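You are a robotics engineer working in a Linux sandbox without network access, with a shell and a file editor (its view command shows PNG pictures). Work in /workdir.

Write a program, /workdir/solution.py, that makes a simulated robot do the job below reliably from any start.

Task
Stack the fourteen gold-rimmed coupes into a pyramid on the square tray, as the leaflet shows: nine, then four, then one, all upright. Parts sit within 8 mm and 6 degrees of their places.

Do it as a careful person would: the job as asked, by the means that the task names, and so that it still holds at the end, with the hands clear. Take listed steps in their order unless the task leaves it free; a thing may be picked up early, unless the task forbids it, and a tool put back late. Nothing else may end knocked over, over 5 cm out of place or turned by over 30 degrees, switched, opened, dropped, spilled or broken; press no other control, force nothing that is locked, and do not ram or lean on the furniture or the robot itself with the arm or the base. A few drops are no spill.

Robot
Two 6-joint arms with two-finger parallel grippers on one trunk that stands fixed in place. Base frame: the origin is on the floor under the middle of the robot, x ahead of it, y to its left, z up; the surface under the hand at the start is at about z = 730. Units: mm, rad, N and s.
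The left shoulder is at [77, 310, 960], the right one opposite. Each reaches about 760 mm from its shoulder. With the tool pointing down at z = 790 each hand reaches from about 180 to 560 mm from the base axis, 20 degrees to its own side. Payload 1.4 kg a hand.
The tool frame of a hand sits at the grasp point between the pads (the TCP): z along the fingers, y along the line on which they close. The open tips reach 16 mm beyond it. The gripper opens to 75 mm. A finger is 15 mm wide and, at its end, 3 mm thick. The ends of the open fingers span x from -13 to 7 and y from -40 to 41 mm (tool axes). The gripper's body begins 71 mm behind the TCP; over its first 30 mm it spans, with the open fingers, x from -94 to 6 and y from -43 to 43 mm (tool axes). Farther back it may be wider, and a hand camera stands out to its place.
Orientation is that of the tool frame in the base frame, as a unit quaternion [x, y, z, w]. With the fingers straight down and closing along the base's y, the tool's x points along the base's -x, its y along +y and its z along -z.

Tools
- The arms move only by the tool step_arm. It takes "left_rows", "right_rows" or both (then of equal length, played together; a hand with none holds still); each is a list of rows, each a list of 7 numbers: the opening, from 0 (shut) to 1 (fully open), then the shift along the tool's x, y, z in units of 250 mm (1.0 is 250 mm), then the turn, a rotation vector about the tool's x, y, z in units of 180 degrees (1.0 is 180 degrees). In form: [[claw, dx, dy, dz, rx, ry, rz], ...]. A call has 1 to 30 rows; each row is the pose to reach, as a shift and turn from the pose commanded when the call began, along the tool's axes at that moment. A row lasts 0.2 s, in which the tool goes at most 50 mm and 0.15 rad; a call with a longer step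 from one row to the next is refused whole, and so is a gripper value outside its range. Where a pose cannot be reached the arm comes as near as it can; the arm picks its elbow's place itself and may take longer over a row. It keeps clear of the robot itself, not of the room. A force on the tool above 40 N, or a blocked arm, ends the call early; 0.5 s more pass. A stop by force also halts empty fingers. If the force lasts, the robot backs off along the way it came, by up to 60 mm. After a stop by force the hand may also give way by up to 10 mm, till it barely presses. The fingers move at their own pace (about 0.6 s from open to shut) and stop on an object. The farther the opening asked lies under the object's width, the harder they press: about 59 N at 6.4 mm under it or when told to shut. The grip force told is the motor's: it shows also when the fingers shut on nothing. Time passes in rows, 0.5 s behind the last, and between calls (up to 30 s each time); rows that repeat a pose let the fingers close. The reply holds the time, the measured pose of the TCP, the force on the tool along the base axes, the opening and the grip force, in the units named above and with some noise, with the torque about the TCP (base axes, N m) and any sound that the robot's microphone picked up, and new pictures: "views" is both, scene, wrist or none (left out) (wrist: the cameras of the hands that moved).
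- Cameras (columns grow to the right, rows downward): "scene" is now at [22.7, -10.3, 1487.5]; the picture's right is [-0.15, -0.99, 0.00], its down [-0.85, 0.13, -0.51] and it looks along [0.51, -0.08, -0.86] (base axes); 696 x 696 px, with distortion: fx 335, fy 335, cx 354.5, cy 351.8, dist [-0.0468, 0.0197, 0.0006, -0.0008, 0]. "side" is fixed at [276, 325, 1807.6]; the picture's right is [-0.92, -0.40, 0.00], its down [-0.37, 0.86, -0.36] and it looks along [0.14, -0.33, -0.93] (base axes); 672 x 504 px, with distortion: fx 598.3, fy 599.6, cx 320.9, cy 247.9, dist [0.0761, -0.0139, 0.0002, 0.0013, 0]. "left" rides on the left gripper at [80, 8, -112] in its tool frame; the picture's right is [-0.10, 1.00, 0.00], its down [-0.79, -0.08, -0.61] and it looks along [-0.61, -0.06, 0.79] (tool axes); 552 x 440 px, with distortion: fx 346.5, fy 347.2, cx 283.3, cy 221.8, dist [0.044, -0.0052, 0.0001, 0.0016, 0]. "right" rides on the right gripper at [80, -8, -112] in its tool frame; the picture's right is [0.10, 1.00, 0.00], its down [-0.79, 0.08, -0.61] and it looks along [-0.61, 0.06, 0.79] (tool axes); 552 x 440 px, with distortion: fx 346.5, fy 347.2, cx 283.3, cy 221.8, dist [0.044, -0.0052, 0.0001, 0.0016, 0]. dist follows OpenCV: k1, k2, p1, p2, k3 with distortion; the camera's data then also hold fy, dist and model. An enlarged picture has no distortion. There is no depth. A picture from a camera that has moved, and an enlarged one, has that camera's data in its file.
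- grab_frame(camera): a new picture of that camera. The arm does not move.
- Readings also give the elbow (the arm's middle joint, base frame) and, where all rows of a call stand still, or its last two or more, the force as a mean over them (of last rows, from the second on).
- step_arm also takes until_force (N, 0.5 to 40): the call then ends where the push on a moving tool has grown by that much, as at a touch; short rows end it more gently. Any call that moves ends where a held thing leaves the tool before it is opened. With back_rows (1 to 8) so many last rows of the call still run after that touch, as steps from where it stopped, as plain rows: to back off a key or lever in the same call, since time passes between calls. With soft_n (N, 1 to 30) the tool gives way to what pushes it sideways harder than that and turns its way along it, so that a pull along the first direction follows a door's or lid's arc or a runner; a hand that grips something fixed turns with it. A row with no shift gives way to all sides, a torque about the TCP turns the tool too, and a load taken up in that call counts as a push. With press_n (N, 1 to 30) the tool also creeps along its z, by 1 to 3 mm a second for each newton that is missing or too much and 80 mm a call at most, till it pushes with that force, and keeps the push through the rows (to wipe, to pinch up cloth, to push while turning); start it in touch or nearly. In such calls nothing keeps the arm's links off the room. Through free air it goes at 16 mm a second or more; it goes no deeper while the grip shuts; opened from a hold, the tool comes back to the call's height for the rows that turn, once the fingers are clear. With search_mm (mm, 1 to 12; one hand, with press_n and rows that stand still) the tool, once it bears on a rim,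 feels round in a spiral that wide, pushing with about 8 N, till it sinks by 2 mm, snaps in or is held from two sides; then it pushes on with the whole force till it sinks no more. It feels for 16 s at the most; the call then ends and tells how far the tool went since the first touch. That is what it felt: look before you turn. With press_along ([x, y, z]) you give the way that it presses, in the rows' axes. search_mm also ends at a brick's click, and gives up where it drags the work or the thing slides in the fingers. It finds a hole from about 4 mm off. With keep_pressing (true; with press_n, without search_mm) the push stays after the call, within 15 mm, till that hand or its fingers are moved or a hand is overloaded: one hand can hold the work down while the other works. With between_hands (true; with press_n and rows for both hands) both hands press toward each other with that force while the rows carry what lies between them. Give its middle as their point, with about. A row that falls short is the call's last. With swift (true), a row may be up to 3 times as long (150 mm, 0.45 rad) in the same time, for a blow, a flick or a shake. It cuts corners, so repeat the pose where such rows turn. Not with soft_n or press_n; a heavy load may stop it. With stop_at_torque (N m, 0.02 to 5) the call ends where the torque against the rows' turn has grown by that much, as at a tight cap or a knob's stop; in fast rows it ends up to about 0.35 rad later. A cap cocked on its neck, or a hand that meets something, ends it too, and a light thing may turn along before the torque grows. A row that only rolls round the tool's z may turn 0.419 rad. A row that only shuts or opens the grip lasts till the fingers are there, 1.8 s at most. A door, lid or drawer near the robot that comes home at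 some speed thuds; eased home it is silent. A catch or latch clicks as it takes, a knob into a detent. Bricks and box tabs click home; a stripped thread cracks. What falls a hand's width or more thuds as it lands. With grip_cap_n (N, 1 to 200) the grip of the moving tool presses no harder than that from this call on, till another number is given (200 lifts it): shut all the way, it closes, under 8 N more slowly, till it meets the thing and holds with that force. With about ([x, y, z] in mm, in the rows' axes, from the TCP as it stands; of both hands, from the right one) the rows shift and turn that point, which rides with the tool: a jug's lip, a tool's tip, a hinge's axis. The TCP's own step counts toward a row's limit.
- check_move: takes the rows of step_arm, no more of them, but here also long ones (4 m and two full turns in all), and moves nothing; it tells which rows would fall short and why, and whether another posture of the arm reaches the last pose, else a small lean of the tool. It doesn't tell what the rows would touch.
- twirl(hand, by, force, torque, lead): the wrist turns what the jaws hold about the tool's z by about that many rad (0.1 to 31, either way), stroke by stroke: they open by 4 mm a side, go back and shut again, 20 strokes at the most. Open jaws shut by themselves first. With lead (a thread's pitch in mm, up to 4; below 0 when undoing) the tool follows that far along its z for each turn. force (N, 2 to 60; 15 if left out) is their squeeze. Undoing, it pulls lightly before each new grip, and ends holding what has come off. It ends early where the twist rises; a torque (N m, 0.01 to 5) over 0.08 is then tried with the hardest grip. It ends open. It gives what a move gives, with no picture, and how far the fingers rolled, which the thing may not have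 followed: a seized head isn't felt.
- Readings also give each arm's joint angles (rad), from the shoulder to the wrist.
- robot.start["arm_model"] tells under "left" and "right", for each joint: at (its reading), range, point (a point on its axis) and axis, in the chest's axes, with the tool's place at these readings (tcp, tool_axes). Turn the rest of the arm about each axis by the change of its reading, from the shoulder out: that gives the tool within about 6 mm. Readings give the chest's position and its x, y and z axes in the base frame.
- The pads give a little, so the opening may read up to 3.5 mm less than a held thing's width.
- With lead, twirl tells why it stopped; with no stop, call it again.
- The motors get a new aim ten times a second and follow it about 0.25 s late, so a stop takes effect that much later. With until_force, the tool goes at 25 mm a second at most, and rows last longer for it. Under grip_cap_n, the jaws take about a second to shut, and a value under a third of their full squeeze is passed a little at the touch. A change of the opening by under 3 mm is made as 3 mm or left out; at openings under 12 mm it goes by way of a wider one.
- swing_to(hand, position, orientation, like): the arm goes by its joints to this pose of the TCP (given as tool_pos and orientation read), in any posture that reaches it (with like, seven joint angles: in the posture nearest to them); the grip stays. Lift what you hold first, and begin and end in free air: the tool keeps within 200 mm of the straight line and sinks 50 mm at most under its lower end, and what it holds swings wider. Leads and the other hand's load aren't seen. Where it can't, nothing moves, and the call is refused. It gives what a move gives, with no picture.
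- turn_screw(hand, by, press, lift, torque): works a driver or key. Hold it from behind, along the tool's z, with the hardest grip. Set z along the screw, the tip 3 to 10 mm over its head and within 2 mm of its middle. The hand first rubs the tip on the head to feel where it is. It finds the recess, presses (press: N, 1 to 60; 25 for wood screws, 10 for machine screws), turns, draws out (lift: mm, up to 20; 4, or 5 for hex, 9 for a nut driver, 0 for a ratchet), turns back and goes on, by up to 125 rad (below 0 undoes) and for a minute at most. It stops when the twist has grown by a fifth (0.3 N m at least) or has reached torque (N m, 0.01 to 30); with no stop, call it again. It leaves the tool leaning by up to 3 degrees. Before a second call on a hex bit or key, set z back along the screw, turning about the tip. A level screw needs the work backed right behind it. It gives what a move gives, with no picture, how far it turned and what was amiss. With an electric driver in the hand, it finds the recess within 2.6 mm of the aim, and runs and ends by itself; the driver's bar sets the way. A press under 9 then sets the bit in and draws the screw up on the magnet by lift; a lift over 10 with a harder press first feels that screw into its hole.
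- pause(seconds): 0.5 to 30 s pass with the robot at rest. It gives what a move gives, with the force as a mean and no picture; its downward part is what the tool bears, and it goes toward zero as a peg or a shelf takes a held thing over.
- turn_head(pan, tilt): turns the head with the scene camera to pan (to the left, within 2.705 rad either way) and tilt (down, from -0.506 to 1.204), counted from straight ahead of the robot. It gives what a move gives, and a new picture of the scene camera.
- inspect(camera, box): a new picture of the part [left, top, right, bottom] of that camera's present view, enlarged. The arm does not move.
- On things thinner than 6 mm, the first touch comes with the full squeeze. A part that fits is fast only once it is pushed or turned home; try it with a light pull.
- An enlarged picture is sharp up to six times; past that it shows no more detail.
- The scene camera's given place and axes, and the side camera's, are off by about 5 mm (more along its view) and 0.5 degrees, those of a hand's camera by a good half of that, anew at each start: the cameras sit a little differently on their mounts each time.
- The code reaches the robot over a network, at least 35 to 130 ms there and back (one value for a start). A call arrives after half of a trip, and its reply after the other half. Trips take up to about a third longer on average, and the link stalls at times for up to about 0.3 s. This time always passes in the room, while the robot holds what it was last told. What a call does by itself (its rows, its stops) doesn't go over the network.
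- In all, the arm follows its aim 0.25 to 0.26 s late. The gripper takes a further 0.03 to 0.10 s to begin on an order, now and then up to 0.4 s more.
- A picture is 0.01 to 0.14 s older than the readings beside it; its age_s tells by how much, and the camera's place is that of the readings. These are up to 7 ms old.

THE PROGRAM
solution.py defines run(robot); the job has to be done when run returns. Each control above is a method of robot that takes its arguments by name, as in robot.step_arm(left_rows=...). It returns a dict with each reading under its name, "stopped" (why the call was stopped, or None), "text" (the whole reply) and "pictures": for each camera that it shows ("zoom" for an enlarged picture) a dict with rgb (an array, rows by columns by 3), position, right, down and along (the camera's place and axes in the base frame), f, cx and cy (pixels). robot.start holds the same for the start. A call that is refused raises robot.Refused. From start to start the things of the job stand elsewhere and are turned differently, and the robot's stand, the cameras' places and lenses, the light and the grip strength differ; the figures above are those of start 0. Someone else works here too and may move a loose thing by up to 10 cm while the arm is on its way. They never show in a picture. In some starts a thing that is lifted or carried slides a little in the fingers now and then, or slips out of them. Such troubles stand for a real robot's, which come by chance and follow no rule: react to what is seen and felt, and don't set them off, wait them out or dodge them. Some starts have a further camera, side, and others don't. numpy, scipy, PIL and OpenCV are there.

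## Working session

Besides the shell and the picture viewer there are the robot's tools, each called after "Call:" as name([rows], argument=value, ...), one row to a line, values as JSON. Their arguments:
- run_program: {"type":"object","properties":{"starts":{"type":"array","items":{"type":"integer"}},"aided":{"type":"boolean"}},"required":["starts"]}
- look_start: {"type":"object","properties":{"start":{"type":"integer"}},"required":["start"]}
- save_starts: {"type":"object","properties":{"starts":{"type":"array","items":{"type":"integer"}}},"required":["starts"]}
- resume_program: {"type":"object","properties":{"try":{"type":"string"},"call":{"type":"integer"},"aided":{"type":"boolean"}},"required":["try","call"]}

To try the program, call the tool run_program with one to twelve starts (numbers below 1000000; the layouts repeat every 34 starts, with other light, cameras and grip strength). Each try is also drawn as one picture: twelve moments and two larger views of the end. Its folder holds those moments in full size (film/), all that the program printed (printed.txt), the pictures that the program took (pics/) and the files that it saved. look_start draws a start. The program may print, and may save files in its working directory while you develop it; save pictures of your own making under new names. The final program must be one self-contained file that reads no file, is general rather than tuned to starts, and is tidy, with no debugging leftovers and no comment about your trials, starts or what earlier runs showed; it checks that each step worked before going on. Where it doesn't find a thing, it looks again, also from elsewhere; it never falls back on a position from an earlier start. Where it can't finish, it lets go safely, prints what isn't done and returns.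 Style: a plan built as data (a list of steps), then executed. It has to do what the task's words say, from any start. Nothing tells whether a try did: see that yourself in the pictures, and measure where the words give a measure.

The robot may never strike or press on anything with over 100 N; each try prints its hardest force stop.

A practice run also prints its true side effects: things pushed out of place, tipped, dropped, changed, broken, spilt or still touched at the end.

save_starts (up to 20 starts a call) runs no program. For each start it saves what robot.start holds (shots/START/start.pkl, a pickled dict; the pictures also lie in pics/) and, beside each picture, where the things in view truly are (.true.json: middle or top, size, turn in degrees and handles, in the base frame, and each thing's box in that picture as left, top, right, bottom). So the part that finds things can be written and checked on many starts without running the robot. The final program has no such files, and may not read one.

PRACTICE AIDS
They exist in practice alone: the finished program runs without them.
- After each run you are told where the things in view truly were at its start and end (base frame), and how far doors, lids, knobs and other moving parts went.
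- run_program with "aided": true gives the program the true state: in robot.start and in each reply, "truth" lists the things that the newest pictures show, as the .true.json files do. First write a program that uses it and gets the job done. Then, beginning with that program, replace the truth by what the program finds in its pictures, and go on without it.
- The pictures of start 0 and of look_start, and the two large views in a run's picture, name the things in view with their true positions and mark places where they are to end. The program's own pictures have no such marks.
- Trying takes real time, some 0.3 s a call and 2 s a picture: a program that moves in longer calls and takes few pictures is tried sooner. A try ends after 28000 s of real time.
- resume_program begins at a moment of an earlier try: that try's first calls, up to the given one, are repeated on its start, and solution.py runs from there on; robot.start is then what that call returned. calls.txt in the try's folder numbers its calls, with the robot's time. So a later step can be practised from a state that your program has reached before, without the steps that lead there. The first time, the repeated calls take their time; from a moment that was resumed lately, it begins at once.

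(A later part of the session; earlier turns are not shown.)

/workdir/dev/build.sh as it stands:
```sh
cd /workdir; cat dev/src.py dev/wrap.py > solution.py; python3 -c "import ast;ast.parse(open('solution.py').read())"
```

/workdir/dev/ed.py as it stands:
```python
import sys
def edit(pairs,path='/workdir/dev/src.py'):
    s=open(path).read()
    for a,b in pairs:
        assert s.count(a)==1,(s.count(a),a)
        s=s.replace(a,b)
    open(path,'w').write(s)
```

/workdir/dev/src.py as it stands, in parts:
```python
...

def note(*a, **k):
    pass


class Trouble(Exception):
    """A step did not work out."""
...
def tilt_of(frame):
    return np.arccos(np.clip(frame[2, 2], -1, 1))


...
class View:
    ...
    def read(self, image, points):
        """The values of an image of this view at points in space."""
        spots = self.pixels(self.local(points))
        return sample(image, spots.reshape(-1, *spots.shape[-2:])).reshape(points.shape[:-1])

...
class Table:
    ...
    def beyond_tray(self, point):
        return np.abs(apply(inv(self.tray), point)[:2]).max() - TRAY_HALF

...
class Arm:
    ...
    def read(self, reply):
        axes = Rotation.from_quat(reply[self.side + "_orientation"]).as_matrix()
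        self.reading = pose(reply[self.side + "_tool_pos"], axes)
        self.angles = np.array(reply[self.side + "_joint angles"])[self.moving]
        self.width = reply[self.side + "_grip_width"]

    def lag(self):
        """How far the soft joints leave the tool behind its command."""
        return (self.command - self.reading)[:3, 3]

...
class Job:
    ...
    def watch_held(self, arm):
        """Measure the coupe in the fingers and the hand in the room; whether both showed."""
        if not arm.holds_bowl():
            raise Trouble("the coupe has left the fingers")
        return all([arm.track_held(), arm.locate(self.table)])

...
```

Call:
run_program(starts=[14,15,16,21,22,5], aided=true)

```text
start 14: the program ran to its end; ended at 705 s after 398 calls; force stops 0; side effects: none; picture: runs/023_start14/film.png
truly, at the start (base frame, mm): square drip tray middle [443.0, -19.0, 737.0], turned -84.0 degrees; gold-rimmed coupe middle [348.0, 160.0, 774.0], turned -84.0 degrees; gold-rimmed coupe middle [437.0, 191.0, 774.0], turned -88.0 degrees; gold-rimmed coupe middle [574.0, 171.0, 774.0], turned -91.0 degrees; gold-rimmed coupe middle [350.0, 244.0, 774.0], turned -87.0 degrees; gold-rimmed coupe middle [440.0, 278.0, 774.0], turned -97.0 degrees; gold-rimmed coupe middle [541.0, 285.0, 774.0], turned -103.0 degrees; gold-rimmed coupe middle [542.0, 388.0, 774.0], turned -74.0 degrees; gold-rimmed coupe middle [320.0, -209.0, 774.0], turned -96.0 degrees; gold-rimmed coupe middle [454.0, -200.0, 774.0], turned -90.0 degrees; gold-rimmed coupe middle [542.0, -206.0, 774.0], turned -84.0 degrees; gold-rimmed coupe middle [320.0, -320.0, 774.0], turned -106.0 degrees; gold-rimmed coupe middle [443.0, -289.0, 774.0], turned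 -87.0 degrees; gold-rimmed coupe middle [572.0, -310.0, 774.0], turned -86.0 degrees; gold-rimmed coupe middle [442.0, -406.0, 774.0], turned -66.0 degrees; riser tube middle [520.0, -640.0, 825.0], turned -90.0 degrees
truly, at the end (base frame, mm): square drip tray middle [443.0, -19.0, 737.0], turned -84.0 degrees; gold-rimmed coupe middle [443.0, -20.0, 779.0], turned -42.0 degrees; gold-rimmed coupe middle [505.0, 53.0, 779.0], turned -146.0 degrees; gold-rimmed coupe middle [367.0, 42.0, 779.0], turned -115.0 degrees; gold-rimmed coupe middle [437.0, 48.0, 779.0], turned -116.0 degrees; gold-rimmed coupe middle [376.0, -26.0, 779.0], turned -110.0 degrees; gold-rimmed coupe middle [473.0, 18.0, 867.0], turned -136.0 degrees; gold-rimmed coupe middle [406.0, 11.0, 867.0], turned -104.0 degrees; gold-rimmed coupe middle [452.0, -87.0, 779.0], turned -58.0 degrees; gold-rimmed coupe middle [511.0, -11.0, 779.0], turned -49.0 degrees; gold-rimmed coupe middle [518.0, -79.0, 779.0], turned -27.0 degrees; gold-rimmed coupe middle [383.0, -96.0, 779.0], turned -26.0 degrees; gold-rimmed coupe middle [480.0, -50.0, 867.0], turned -22.0 degrees; gold-rimmed coupe middle [443.0, -20.0, 955.0], turned -48.0 degrees; gold-rimmed coupe middle [413.0, -57.0, 867.0], turned 4.0 degrees; red seal middle [395.0, -680.0, 752.0], turned -90.0 degrees
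set a coupe: back row, middle: the coupe is not where it was
set a coupe: front row, middle: tipped on purpose
set a coupe: second layer, back right: tipped on purpose
The pyramid stands.
real 710 cpu 35

start 15: the program ran to its end; ended at 1241 s after 1030 calls; force stops 0; side effects: none; picture: runs/023_start15/film.png
truly, at the start (base frame, mm): square drip tray middle [466.0, -66.0, 737.0], turned -87.0 degrees; gold-rimmed coupe middle [328.0, 126.0, 774.0], turned -80.0 degrees; gold-rimmed coupe middle [456.0, 131.0, 774.0], turned -93.0 degrees; gold-rimmed coupe middle [555.0, 127.0, 774.0], turned -94.0 degrees; gold-rimmed coupe middle [349.0, 254.0, 774.0], turned -81.0 degrees; gold-rimmed coupe middle [450.0, 214.0, 774.0], turned -87.0 degrees; gold-rimmed coupe middle [540.0, 242.0, 774.0], turned -97.0 degrees; gold-rimmed coupe middle [442.0, 347.0, 774.0], turned -90.0 degrees; gold-rimmed coupe middle [318.0, -265.0, 774.0], turned -82.0 degrees; gold-rimmed coupe middle [410.0, -267.0, 774.0], turned -85.0 degrees; gold-rimmed coupe middle [510.0, -246.0, 774.0], turned -99.0 degrees; gold-rimmed coupe middle [328.0, -362.0, 774.0], turned -69.0 degrees; gold-rimmed coupe middle [428.0, -355.0, 774.0], turned -93.0 degrees; gold-rimmed coupe middle [575.0, -383.0, 774.0], turned -60.0 degrees; gold-rimmed coupe middle [453.0, -446.0, 774.0], turned -68.0 degrees; riser tube middle [519.0, -690.0, 825.0], turned -90.0 degrees
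truly, at the end (base frame, mm): square drip tray middle [466.0, -66.0, 737.0], turned -87.0 degrees; gold-rimmed coupe middle [465.0, -67.0, 779.0], turned -73.0 degrees; gold-rimmed coupe middle [529.0, 6.0, 779.0], turned -102.0 degrees; gold-rimmed coupe middle [461.0, 2.0, 779.0], turned -114.0 degrees; gold-rimmed coupe middle [357.0, 270.0, 774.0], turned 77.0 degrees; gold-rimmed coupe middle [396.0, -2.0, 779.0], turned -113.0 degrees; gold-rimmed coupe middle [498.0, -32.0, 867.0], turned -127.0 degrees; gold-rimmed coupe middle [431.0, -35.0, 867.0], turned -121.0 degrees; gold-rimmed coupe middle [535.0, -63.0, 779.0], turned -32.0 degrees; gold-rimmed coupe middle [401.0, -73.0, 779.0], turned -56.0 degrees; gold-rimmed coupe middle [537.0, -133.0, 779.0], turned -41.0 degrees; gold-rimmed coupe middle [469.0, -134.0, 779.0], turned -3.0 degrees; gold-rimmed coupe middle [403.0, -137.0, 779.0], turned -36.0 degrees; gold-rimmed coupe middle [530.0, -369.0, 758.0], turned 179.0 degrees; gold-rimmed coupe middle [501.0, -98.0, 867.0], turned 22.0 degrees; red seal middle [395.0, -730.0, 752.0], turned -90.0 degrees
set a coupe: front row, middle: tipped on purpose
set a coupe: front row, middle: the coupe is not where it was
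set a coupe: front row, middle: the coupe is not where it was
set a coupe: front row, middle: the coupe is not where it was
set a coupe: front row, middle: the coupe is not where it was
set a coupe: second layer, back right: tipped on purpose
set a coupe: second layer, front right: the coupe is not where it was
set a coupe: second layer, front right: the coupe is not where it was
set a coupe: second layer, front right: the coupe is not where it was
set a coupe: second layer, front right: the coupe is not where it was
set a coupe: second layer, front right: the coupe is not where it was
Not done: set a coupe: second layer, front right; set a coupe: top
real 1403 cpu 218

start 16: the program ran to its end; ended at 798 s after 443 calls; force stops 0; side effects: none; picture: runs/023_start16/film.png
truly, at the start (base frame, mm): square drip tray middle [457.0, -51.0, 737.0], turned -90.0 degrees; gold-rimmed coupe middle [326.0, 130.0, 774.0], turned -107.0 degrees; gold-rimmed coupe middle [427.0, 126.0, 774.0], turned -78.0 degrees; gold-rimmed coupe middle [558.0, 128.0, 774.0], turned -78.0 degrees; gold-rimmed coupe middle [348.0, 227.0, 774.0], turned -87.0 degrees; gold-rimmed coupe middle [453.0, 226.0, 774.0], turned -91.0 degrees; gold-rimmed coupe middle [620.0, 223.0, 774.0], turned -103.0 degrees; gold-rimmed coupe middle [509.0, 318.0, 774.0], turned -70.0 degrees; gold-rimmed coupe middle [308.0, -259.0, 774.0], turned -106.0 degrees; gold-rimmed coupe middle [403.0, -253.0, 774.0], turned -89.0 degrees; gold-rimmed coupe middle [537.0, -255.0, 774.0], turned -72.0 degrees; gold-rimmed coupe middle [307.0, -359.0, 774.0], turned -84.0 degrees; gold-rimmed coupe middle [400.0, -353.0, 774.0], turned -108.0 degrees; gold-rimmed coupe middle [528.0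, -380.0, 774.0], turned -66.0 degrees; gold-rimmed coupe middle [360.0, -469.0, 774.0], turned -98.0 degrees; leaflet middle [721.0, -65.0, 863.0], turned -88.0 degrees
truly, at the end (base frame, mm): square drip tray middle [457.0, -51.0, 737.0], turned -90.0 degrees; gold-rimmed coupe middle [457.0, -50.0, 779.0], turned -106.0 degrees; gold-rimmed coupe middle [524.0, 17.0, 779.0], turned -114.0 degrees; gold-rimmed coupe middle [389.0, -52.0, 779.0], turned -84.0 degrees; gold-rimmed coupe middle [455.0, 18.0, 779.0], turned -117.0 degrees; gold-rimmed coupe middle [388.0, 18.0, 779.0], turned -90.0 degrees; gold-rimmed coupe middle [423.0, -17.0, 867.0], turned -122.0 degrees; gold-rimmed coupe middle [490.0, -18.0, 867.0], turned -109.0 degrees; gold-rimmed coupe middle [524.0, -51.0, 779.0], turned -17.0 degrees; gold-rimmed coupe middle [456.0, -119.0, 779.0], turned -52.0 degrees; gold-rimmed coupe middle [389.0, -119.0, 779.0], turned -33.0 degrees; gold-rimmed coupe middle [526.0, -119.0, 779.0], turned 17.0 degrees; gold-rimmed coupe middle [422.0, -85.0, 867.0], turned -53.0 degrees; gold-rimmed coupe middle [491.0, -85.0, 867.0], turned 17.0 degrees; gold-rimmed coupe middle [456.0, -49.0, 955.0], turned -37.0 degrees; red seal middle [395.0, -730.0, 752.0], turned -90.0 degrees
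set a coupe: back row, middle: the coupe is not where it was
set a coupe: front row, middle: tipped on purpose
set a coupe: second layer, back right: tipped on purpose
The pyramid stands.
real 787 cpu 45

start 21: the program ran to its end; ended at 1037 s after 619 calls; force stops 0; side effects: none; picture: runs/023_start21/film.png
truly, at the start (base frame, mm): square drip tray middle [426.0, -17.0, 737.0], turned -97.0 degrees; gold-rimmed coupe middle [286.0, 171.0, 774.0], turned -84.0 degrees; gold-rimmed coupe middle [409.0, 177.0, 774.0], turned -102.0 degrees; gold-rimmed coupe middle [533.0, 164.0, 774.0], turned -85.0 degrees; gold-rimmed coupe middle [297.0, 300.0, 774.0], turned -89.0 degrees; gold-rimmed coupe middle [408.0, 268.0, 774.0], turned -78.0 degrees; gold-rimmed coupe middle [570.0, 284.0, 774.0], turned -103.0 degrees; gold-rimmed coupe middle [534.0, 380.0, 774.0], turned -79.0 degrees; gold-rimmed coupe middle [348.0, -217.0, 774.0], turned -93.0 degrees; gold-rimmed coupe middle [454.0, -214.0, 774.0], turned -91.0 degrees; gold-rimmed coupe middle [536.0, -205.0, 774.0], turned -94.0 degrees; gold-rimmed coupe middle [323.0, -334.0, 774.0], turned -108.0 degrees; gold-rimmed coupe middle [453.0, -314.0, 774.0], turned -97.0 degrees; gold-rimmed coupe middle [540.0, -310.0, 774.0], turned -89.0 degrees; gold-rimmed coupe middle [533.0, -435.0, 774.0], turned -64.0 degrees; riser tube middle [520.0, -640.0, 825.0], turned -90.0 degrees
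truly, at the end (base frame, mm): square drip tray middle [426.0, -17.0, 737.0], turned -97.0 degrees; gold-rimmed coupe middle [502.0, 42.0, 779.0], turned -99.0 degrees; gold-rimmed coupe middle [433.0, 51.0, 779.0], turned -156.0 degrees; gold-rimmed coupe middle [425.0, -17.0, 955.0], turned 135.0 degrees; gold-rimmed coupe middle [425.0, -15.0, 779.0], turned -171.0 degrees; gold-rimmed coupe middle [372.0, 59.0, 779.0], turned -132.0 degrees; gold-rimmed coupe middle [464.0, 12.0, 867.0], turned -138.0 degrees; gold-rimmed coupe middle [397.0, 20.0, 867.0], turned -126.0 degrees; gold-rimmed coupe middle [359.0, -8.0, 779.0], turned -62.0 degrees; gold-rimmed coupe middle [493.0, -26.0, 779.0], turned -74.0 degrees; gold-rimmed coupe middle [483.0, -93.0, 779.0], turned -50.0 degrees; gold-rimmed coupe middle [417.0, -84.0, 779.0], turned -73.0 degrees; gold-rimmed coupe middle [349.0, -75.0, 779.0], turned -58.0 degrees; gold-rimmed coupe middle [454.0, -54.0, 867.0], turned -29.0 degrees; gold-rimmed coupe middle [385.0, -48.0, 867.0], turned -11.0 degrees; red seal middle [395.0, -680.0, 752.0], turned -90.0 degrees
set a coupe: back row, middle: the coupe slid in the fingers
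set a coupe: middle row, right: tipped on purpose
set a coupe: second layer, back left: tipped on purpose
set a coupe: second layer, back left: the left arm stopped: it fell short
set a coupe: top: no coupe can be brought there
set a coupe: top: no coupe can be brought there
set a coupe: top: no coupe can be brought there
The pyramid stands.
real 1133 cpu 92

start 22: the program ran to its end; ended at 1020 s after 835 calls; force stops 0; side effects: none; picture: runs/023_start22/film.png
truly, at the start (base frame, mm): square drip tray middle [440.0, -65.0, 737.0], turned -100.0 degrees; gold-rimmed coupe middle [323.0, 128.0, 774.0], turned -79.0 degrees; gold-rimmed coupe middle [425.0, 131.0, 774.0], turned -83.0 degrees; gold-rimmed coupe middle [510.0, 131.0, 774.0], turned -98.0 degrees; gold-rimmed coupe middle [347.0, 266.0, 774.0], turned -97.0 degrees; gold-rimmed coupe middle [444.0, 219.0, 774.0], turned -82.0 degrees; gold-rimmed coupe middle [555.0, 219.0, 774.0], turned -104.0 degrees; gold-rimmed coupe middle [476.0, 324.0, 774.0], turned -92.0 degrees; gold-rimmed coupe middle [328.0, -265.0, 774.0], turned -91.0 degrees; gold-rimmed coupe middle [410.0, -257.0, 774.0], turned -94.0 degrees; gold-rimmed coupe middle [514.0, -272.0, 774.0], turned -90.0 degrees; gold-rimmed coupe middle [336.0, -375.0, 774.0], turned -91.0 degrees; gold-rimmed coupe middle [439.0, -350.0, 774.0], turned -91.0 degrees; gold-rimmed coupe middle [545.0, -352.0, 774.0], turned -84.0 degrees; gold-rimmed coupe middle [521.0, -491.0, 774.0], turned -56.0 degrees; leaflet middle [738.0, 25.0, 863.0], turned -99.0 degrees
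truly, at the end (base frame, mm): square drip tray middle [440.0, -65.0, 737.0], turned -100.0 degrees; gold-rimmed coupe middle [452.0, 3.0, 779.0], turned -101.0 degrees; gold-rimmed coupe middle [439.0, -65.0, 779.0], turned -112.0 degrees; gold-rimmed coupe middle [518.0, -11.0, 779.0], turned -147.0 degrees; gold-rimmed coupe middle [442.0, -66.0, 955.0], turned 92.0 degrees; gold-rimmed coupe middle [413.0, -26.0, 867.0], turned -146.0 degrees; gold-rimmed coupe middle [479.0, -37.0, 867.0], turned -133.0 degrees; gold-rimmed coupe middle [385.0, 17.0, 779.0], turned -73.0 degrees; gold-rimmed coupe middle [507.0, -77.0, 779.0], turned -72.0 degrees; gold-rimmed coupe middle [428.0, -131.0, 779.0], turned -68.0 degrees; gold-rimmed coupe middle [494.0, -142.0, 779.0], turned -21.0 degrees; gold-rimmed coupe middle [375.0, -53.0, 779.0], turned -59.0 degrees; gold-rimmed coupe middle [362.0, -118.0, 779.0], turned -49.0 degrees; gold-rimmed coupe middle [467.0, -103.0, 867.0], turned -157.0 degrees; gold-rimmed coupe middle [400.0, -92.0, 867.0], turned 1.0 degrees; red seal middle [395.0, -730.0, 752.0], turned -90.0 degrees
set a coupe: front row, middle: tipped on purpose
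set a coupe: second layer, back right: tipped on purpose
The pyramid stands.
real 1193 cpu 157

start 5: the program ran to its end; ended at 851 s after 482 calls; force stops 0; side effects: none; picture: runs/023_start5/film.png
truly, at the start (base frame, mm): square drip tray middle [470.0, -67.0, 737.0], turned -84.0 degrees; gold-rimmed coupe middle [324.0, 135.0, 774.0], turned -93.0 degrees; gold-rimmed coupe middle [409.0, 140.0, 774.0], turned -95.0 degrees; gold-rimmed coupe middle [537.0, 129.0, 774.0], turned -74.0 degrees; gold-rimmed coupe middle [314.0, 264.0, 774.0], turned -100.0 degrees; gold-rimmed coupe middle [451.0, 234.0, 774.0], turned -87.0 degrees; gold-rimmed coupe middle [542.0, 257.0, 774.0], turned -107.0 degrees; gold-rimmed coupe middle [448.0, 319.0, 774.0], turned -84.0 degrees; gold-rimmed coupe middle [306.0, -247.0, 774.0], turned -100.0 degrees; gold-rimmed coupe middle [407.0, -253.0, 774.0], turned -79.0 degrees; gold-rimmed coupe middle [552.0, -259.0, 774.0], turned -80.0 degrees; gold-rimmed coupe middle [329.0, -358.0, 774.0], turned -79.0 degrees; gold-rimmed coupe middle [422.0, -364.0, 774.0], turned -95.0 degrees; gold-rimmed coupe middle [559.0, -352.0, 774.0], turned -100.0 degrees; gold-rimmed coupe middle [450.0, -451.0, 774.0], turned -95.0 degrees; riser tube middle [520.0, -690.0, 825.0], turned -90.0 degrees
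truly, at the end (base frame, mm): square drip tray middle [471.0, -67.0, 737.0], turned -84.0 degrees; gold-rimmed coupe middle [402.0, -74.0, 779.0], turned -81.0 degrees; gold-rimmed coupe middle [470.0, -67.0, 779.0], turned -91.0 degrees; gold-rimmed coupe middle [533.0, 7.0, 779.0], turned -111.0 degrees; gold-rimmed coupe middle [463.0, -1.0, 779.0], turned -108.0 degrees; gold-rimmed coupe middle [396.0, -6.0, 779.0], turned -132.0 degrees; gold-rimmed coupe middle [500.0, -30.0, 867.0], turned -139.0 degrees; gold-rimmed coupe middle [433.0, -38.0, 867.0], turned 57.0 degrees; gold-rimmed coupe middle [538.0, -61.0, 779.0], turned -108.0 degrees; gold-rimmed coupe middle [410.0, -141.0, 779.0], turned -25.0 degrees; gold-rimmed coupe middle [545.0, -127.0, 779.0], turned -17.0 degrees; gold-rimmed coupe middle [477.0, -135.0, 779.0], turned -12.0 degrees; gold-rimmed coupe middle [440.0, -107.0, 867.0], turned -33.0 degrees; gold-rimmed coupe middle [507.0, -97.0, 867.0], turned -27.0 degrees; gold-rimmed coupe middle [468.0, -68.0, 955.0], turned -45.0 degrees; red seal middle [395.0, -730.0, 752.0], turned -90.0 degrees
set a coupe: second layer, front left: tipped on purpose
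set a coupe: top: the coupe slid in the fingers
The pyramid stands.
real 853 cpu 61
```

```bash
cd /workdir && sh dev/build.sh; grep -h "TEXT step\|BORNE" runs/023*/log.txt | cut -c1-150; echo; grep -n "INJECT\|RIGHTING\|TURNING\|TROUBLE" runs/023_start15/log.txt | cut -c1-150 | head -20; awk '/RIGHTING|TURNING/{n++} n==1||n==6{print} n==7{exit}' runs/023_start15/log.txt | grep -v "view_tray\|fallen?\|TEXT\|survey\|CHOSE" | cut -c1-150 | head -24; grep -n "INJECT\|RIGHTING\|TURNING\|TROUBLE" runs/023_start21/log.txt | cut -c1-150
```

```text
[989 1178s] BORNE 765.21
[1018 1226s] BORNE 822.12
[242 424s] BORNE 819.97
[260 443s] BORNE 825.11
[778 914s] BORNE 824.27
[388 674s] BORNE 823.95

302:[179 319s] INJECT [354.32 246.54 732.26] 92.37
309:[206 340s] TROUBLE set a coupe: front row, middle tipped on purpose
315:[210 340s] TURNING left [-0.94  0.    0.34] [253.05 287.68 763.37] 127.57 [371.2  185.91 763.26] 99.86
328:[239 375s] TROUBLE set a coupe: front row, middle the coupe is not where it was
334:[243 375s] TURNING left [-0.94  0.    0.34] [252.77 287.43 763.36] 127.73 [371.15 185.91 763.26] 99.85
347:[272 411s] TROUBLE set a coupe: front row, middle the coupe is not where it was
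353:[276 411s] TURNING left [-0.94  0.    0.34] [253.1  287.65 763.37] 127.83 [371.19 185.84 763.26] 99.85
366:[305 448s] TROUBLE set a coupe: front row, middle the coupe is not where it was
372:[309 448s] TURNING left [-0.94  0.    0.34] [253.52 287.91 763.38] 127.84 [371.26 185.82 763.26] 99.85
385:[338 484s] TROUBLE set a coupe: front row, middle the coupe is not where it was
585:[523 739s] INJECT [ 577.37 -391.25  732.26] 114.27
594:[554 764s] TROUBLE set a coupe: second layer, back right tipped on purpose
842:[793 884s] TURNING right [-0.91  0.   -0.42] [ 514.91 -329.35  762.88] 112.89 [ 529.73 -334.02  763.26] 85.86
873:[832 977s] TURNING left [-0.94  0.    0.34] [253.55 288.06 763.38] 127.92 [367.52 266.73 763.26] 113.83
888:[859 1012s] TROUBLE set a coupe: second layer, front right the coupe is not where it was
891:[861 1012s] TURNING left [-0.94  0.    0.34] [252.94 287.65 763.37] 127.77 [367.46 266.86 763.26] 113.85
906:[888 1046s] TROUBLE set a coupe: second layer, front right the coupe is not where it was
909:[890 1046s] TURNING left [-0.94  0.    0.34] [252.4  287.08 763.35] 127.74 [367.44 266.81 763.26] 113.84
924:[917 1081s] TROUBLE set a coupe: second layer, front right the coupe is not where it was
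927:[919 1081s] TURNING left [-0.94  0.    0.34] [253.19 287.66 763.37] 127.6 [367.36 266.75 763.26] 113.83
[210 340s] TURNING left [-0.94  0.    0.34] [253.05 287.68 763.37] 127.57 [371.2  185.91 763.26] 99.86
[211 353s]    locate 1 62 0.86 [5.55 5.63 0.48] [ 0.54 -0.32  1.85]
[211 353s] NOLOCATE 62 0.86
[211 353s]    rim 0.86 [-0.91 -8.24 -0.63] [-0.71 -0.32  1.89]
[212 354s]    locate 1 64 0.89 [5.66 5.65 0.6 ] [ 0.51 -0.37  1.91]
[212 354s] NOLOCATE 64 0.89
[212 354s]    rim 0.88 [-0.89 -8.35 -0.45] [-0.73 -0.26  1.94]
[239 375s] TROUBLE set a coupe: front row, middle the coupe is not where it was
[832 977s] TURNING left [-0.94  0.    0.34] [253.55 288.06 763.38] 127.92 [367.52 266.73 763.26] 113.83
[833 989s]    locate 1 64 0.89 [5.95 5.96 0.81] [ 0.54 -0.5   2.16]
[833 989s] NOLOCATE 64 0.89
[833 989s]    rim 0.89 [-1.02 -8.97  0.03] [-0.84 -0.18  2.27]
[834 991s]    locate 1 62 0.86 [ 6.03  5.67 -0.07] [ 0.62 -0.42  2.27]
[834 991s] NOLOCATE 62 0.86
[834 991s]    rim 0.86 [-0.57 -8.83 -0.64] [-0.85 -0.27  2.31]
[859 1012s] TROUBLE set a coupe: second layer, front right the coupe is not where it was
48:[44 72s] TROUBLE deliver the coupe slid in the fingers 59.1
72:[58 94s] TROUBLE set a coupe: back row, middle the coupe slid in the fingers
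314:[183 327s] INJECT [ 358.   -219.12  734.17] 14.18
318:[197 338s] TROUBLE set a coupe: middle row, right tipped on purpose
327:[204 338s] TURNING right [0.94 0.   0.34] [ 451.84 -202.95  765.45] 11.59 [ 324.55 -189.53  765.17] 52.64
390:[242 396s] RIGHTING left [ 0.79  0.   -0.62] [ 316.8  -185.94  765.13] 52.28 [370.68 172.05 820.67] 52.6
625:[368 640s] INJECT [541.26 161.8  734.17] 132.91
629:[382 651s] TROUBLE set a coupe: second layer, back left tipped on purpose
633:[384 651s] RIGHTING left [-0.64  0.   -0.77] [401.64 139.06 764.77] 164.23 [437.65 163.48 820.67] 55.11
691:[405 699s] TROUBLE deliver the left arm stopped: it fell short 60.2
720:[431 734s] TROUBLE set a coupe: second layer, back left the left arm stopped: it fell short
904:[557 928s] TROUBLE set a coupe: top no coupe can be brought there
908:[565 928s] TROUBLE set a coupe: top no coupe can be brought there
912:[573 928s] TROUBLE set a coupe: top no coupe can be brought there
914:[574 928s] RIGHTING left [-0.64  0.   -0.77] [404.35 140.64 764.79] 162.85 [437.41 163.77 820.67] 55.14
```

```bash
cd /workdir && sed -n 645,691p runs/023_start21/log.txt | grep -v "held [01]" | cut -c1-150 | tail -26
```

```text
[393 675s]   width 60.2
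[394 678s] SLID 0.92 [ 2.46  0.52 -6.46] [ 0.38 -0.59 -4.19] [-4.49 -0.53 -3.98]
[394 678s]   carry [-2.52  1.32 -6.41] 86.69 held [ 0.38 -0.59 -4.19] 60.2
[395 683s]    locate 1 108 0.79 [ 1.11 -2.73  0.29] [-0.45 -0.44  0.13]
[395 683s]   carry [ 0.19 -2.22  5.25] 7.32 held [ 0.65 -0.66 -4.37] 60.2
[396 685s]    locate 1 86 0.64 [-1.2   2.97  6.18] [0.65 0.43 0.13]
[396 685s] NOLOCATE 86 0.64
[396 685s]   lower 16 [ 0.48  0.45 16.59] [1.01 0.11 0.96] held [ 0.68 -0.68 -4.41] lag [ 0.42  1.27 -0.31]
[397 687s]    locate 1 77 0.77 [-1.36  3.62  5.82] [0.14 0.14 0.36]
[397 687s] NOLOCATE 77 0.77
[397 687s]   lower 4.5 [0.92 0.6  4.13] [-0.1   0.02 -0.08] held [ 0.65 -0.68 -4.4 ] lag [ 0.59  2.13 -0.62]
[398 689s]    locate 1 67 0.71 [-0.93  4.69  5.69] [-0.16  0.05  0.28]
[398 689s]   lower -1 [1.   3.16 4.67] [-0.54  0.68  0.41] held [ 0.64 -0.68 -4.38] lag [-0.68  1.92  2.11]
[399 691s]    locate 1 66 0.71 [0.07 2.3  2.8 ] [0.26 0.28 0.19]
[399 691s]   lower 0 [ 0.72 -0.23  4.92] [0.62 0.74 0.51] held [ 0.67 -0.67 -4.38] lag [-0.27  1.49  6.52]
[400 692s]    locate 1 73 0.74 [-0.36  1.49  2.49] [0.33 0.1  0.08]
[400 692s]   lower 4.5 [-0.17  0.22  5.25] [0.33 0.38 0.54] held [ 0.78 -0.67 -4.38] lag [-0.31  1.31  6.77]
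[401 694s]    locate 1 75 0.76 [0.1  1.49 2.48] [0.22 0.13 0.05]
[401 694s]   lower -1 [-1.71  0.17  5.05] [ 0.44 -0.48  0.3 ] held [ 0.87 -0.64 -4.37] lag [-1.51 -0.12 12.33]
[402 695s]    locate 1 79 0.74 [-0.28  0.87  2.46] [ 0.21  0.46 -0.08]
[402 695s]   lower 0 [-1.88 -0.43  5.43] [ 0.17 -0.01  0.15] held [ 0.95 -0.63 -4.37] lag [-1.92 -1.49 17.06]
[403 696s]    locate 1 83 0.75 [-0.17  0.57  2.62] [ 0.19  0.16 -0.15]
[403 696s]   lower 4.5 [-1.93 -0.21  5.83] [ 0.06 -0.32 -0.17] held [ 1.02 -0.6  -4.33] lag [-2.66 -2.57 17.59]
[404 698s]    locate 1 81 0.71 [-0.15  0.96  2.3 ] [ 0.32  0.08 -0.12]
[404 698s]   lower 4.5 [-1.45 -0.23  6.02] [-0.18  0.6   0.06] held [ 1.06 -0.63 -4.37] lag [-3.29 -3.75 18.8 ]
[405 699s] TROUBLE deliver the left arm stopped: it fell short 60.2
```

```bash
cd /workdir && cat > dev/t.py <<'E'
from ed import edit
edit([
('''        Where the camera has nothing to go by, it stands once the arm no longer follows downward.
        """
        hanging = -np.inf
''','''        Where the camera has little to go by, it stands once the arm no longer follows downward.
        """
        hanging, on_tray = -np.inf, self.table.beyond_tray(end[:3, 3]) < 0
'''),
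('if not self.watch_held(arm) and arm.lag()[2] < hanging - 5:','if not (self.watch_held(arm) and on_tray) and arm.lag()[2] < hanging - 5:'),
('if located and share > 0.5:','if share > (0.5 if located else 0.75):'),
('''        arm, coupe, table = transfer.arm, transfer.start, self.table
''','''        arm, coupe, table = transfer.arm, transfer.start, self.table
        leeway = 8 if tilt_of(coupe) < 0.5 else 16
'''),
('transfer.start)[:3]) > 8:','transfer.start)[:3]) > leeway:'),
])
E
python3 dev/t.py && sh dev/build.sh && cat > dev/final.py <<'E'
import re,ast
s=open('/workdir/dev/src.py').read().replace('def note(*a, **k):\n    pass\n\n\n','')
s=''.join(l for l in s.splitlines(True) if not re.search(r'\bnote\(',l))
ast.parse(s); assert 'note' not in s; assert max(map(len,s.splitlines()))<=100
open('/workdir/solution.py','w').write(s); print(len(s.splitlines()),'lines')
E
```

```text
(no output)
```

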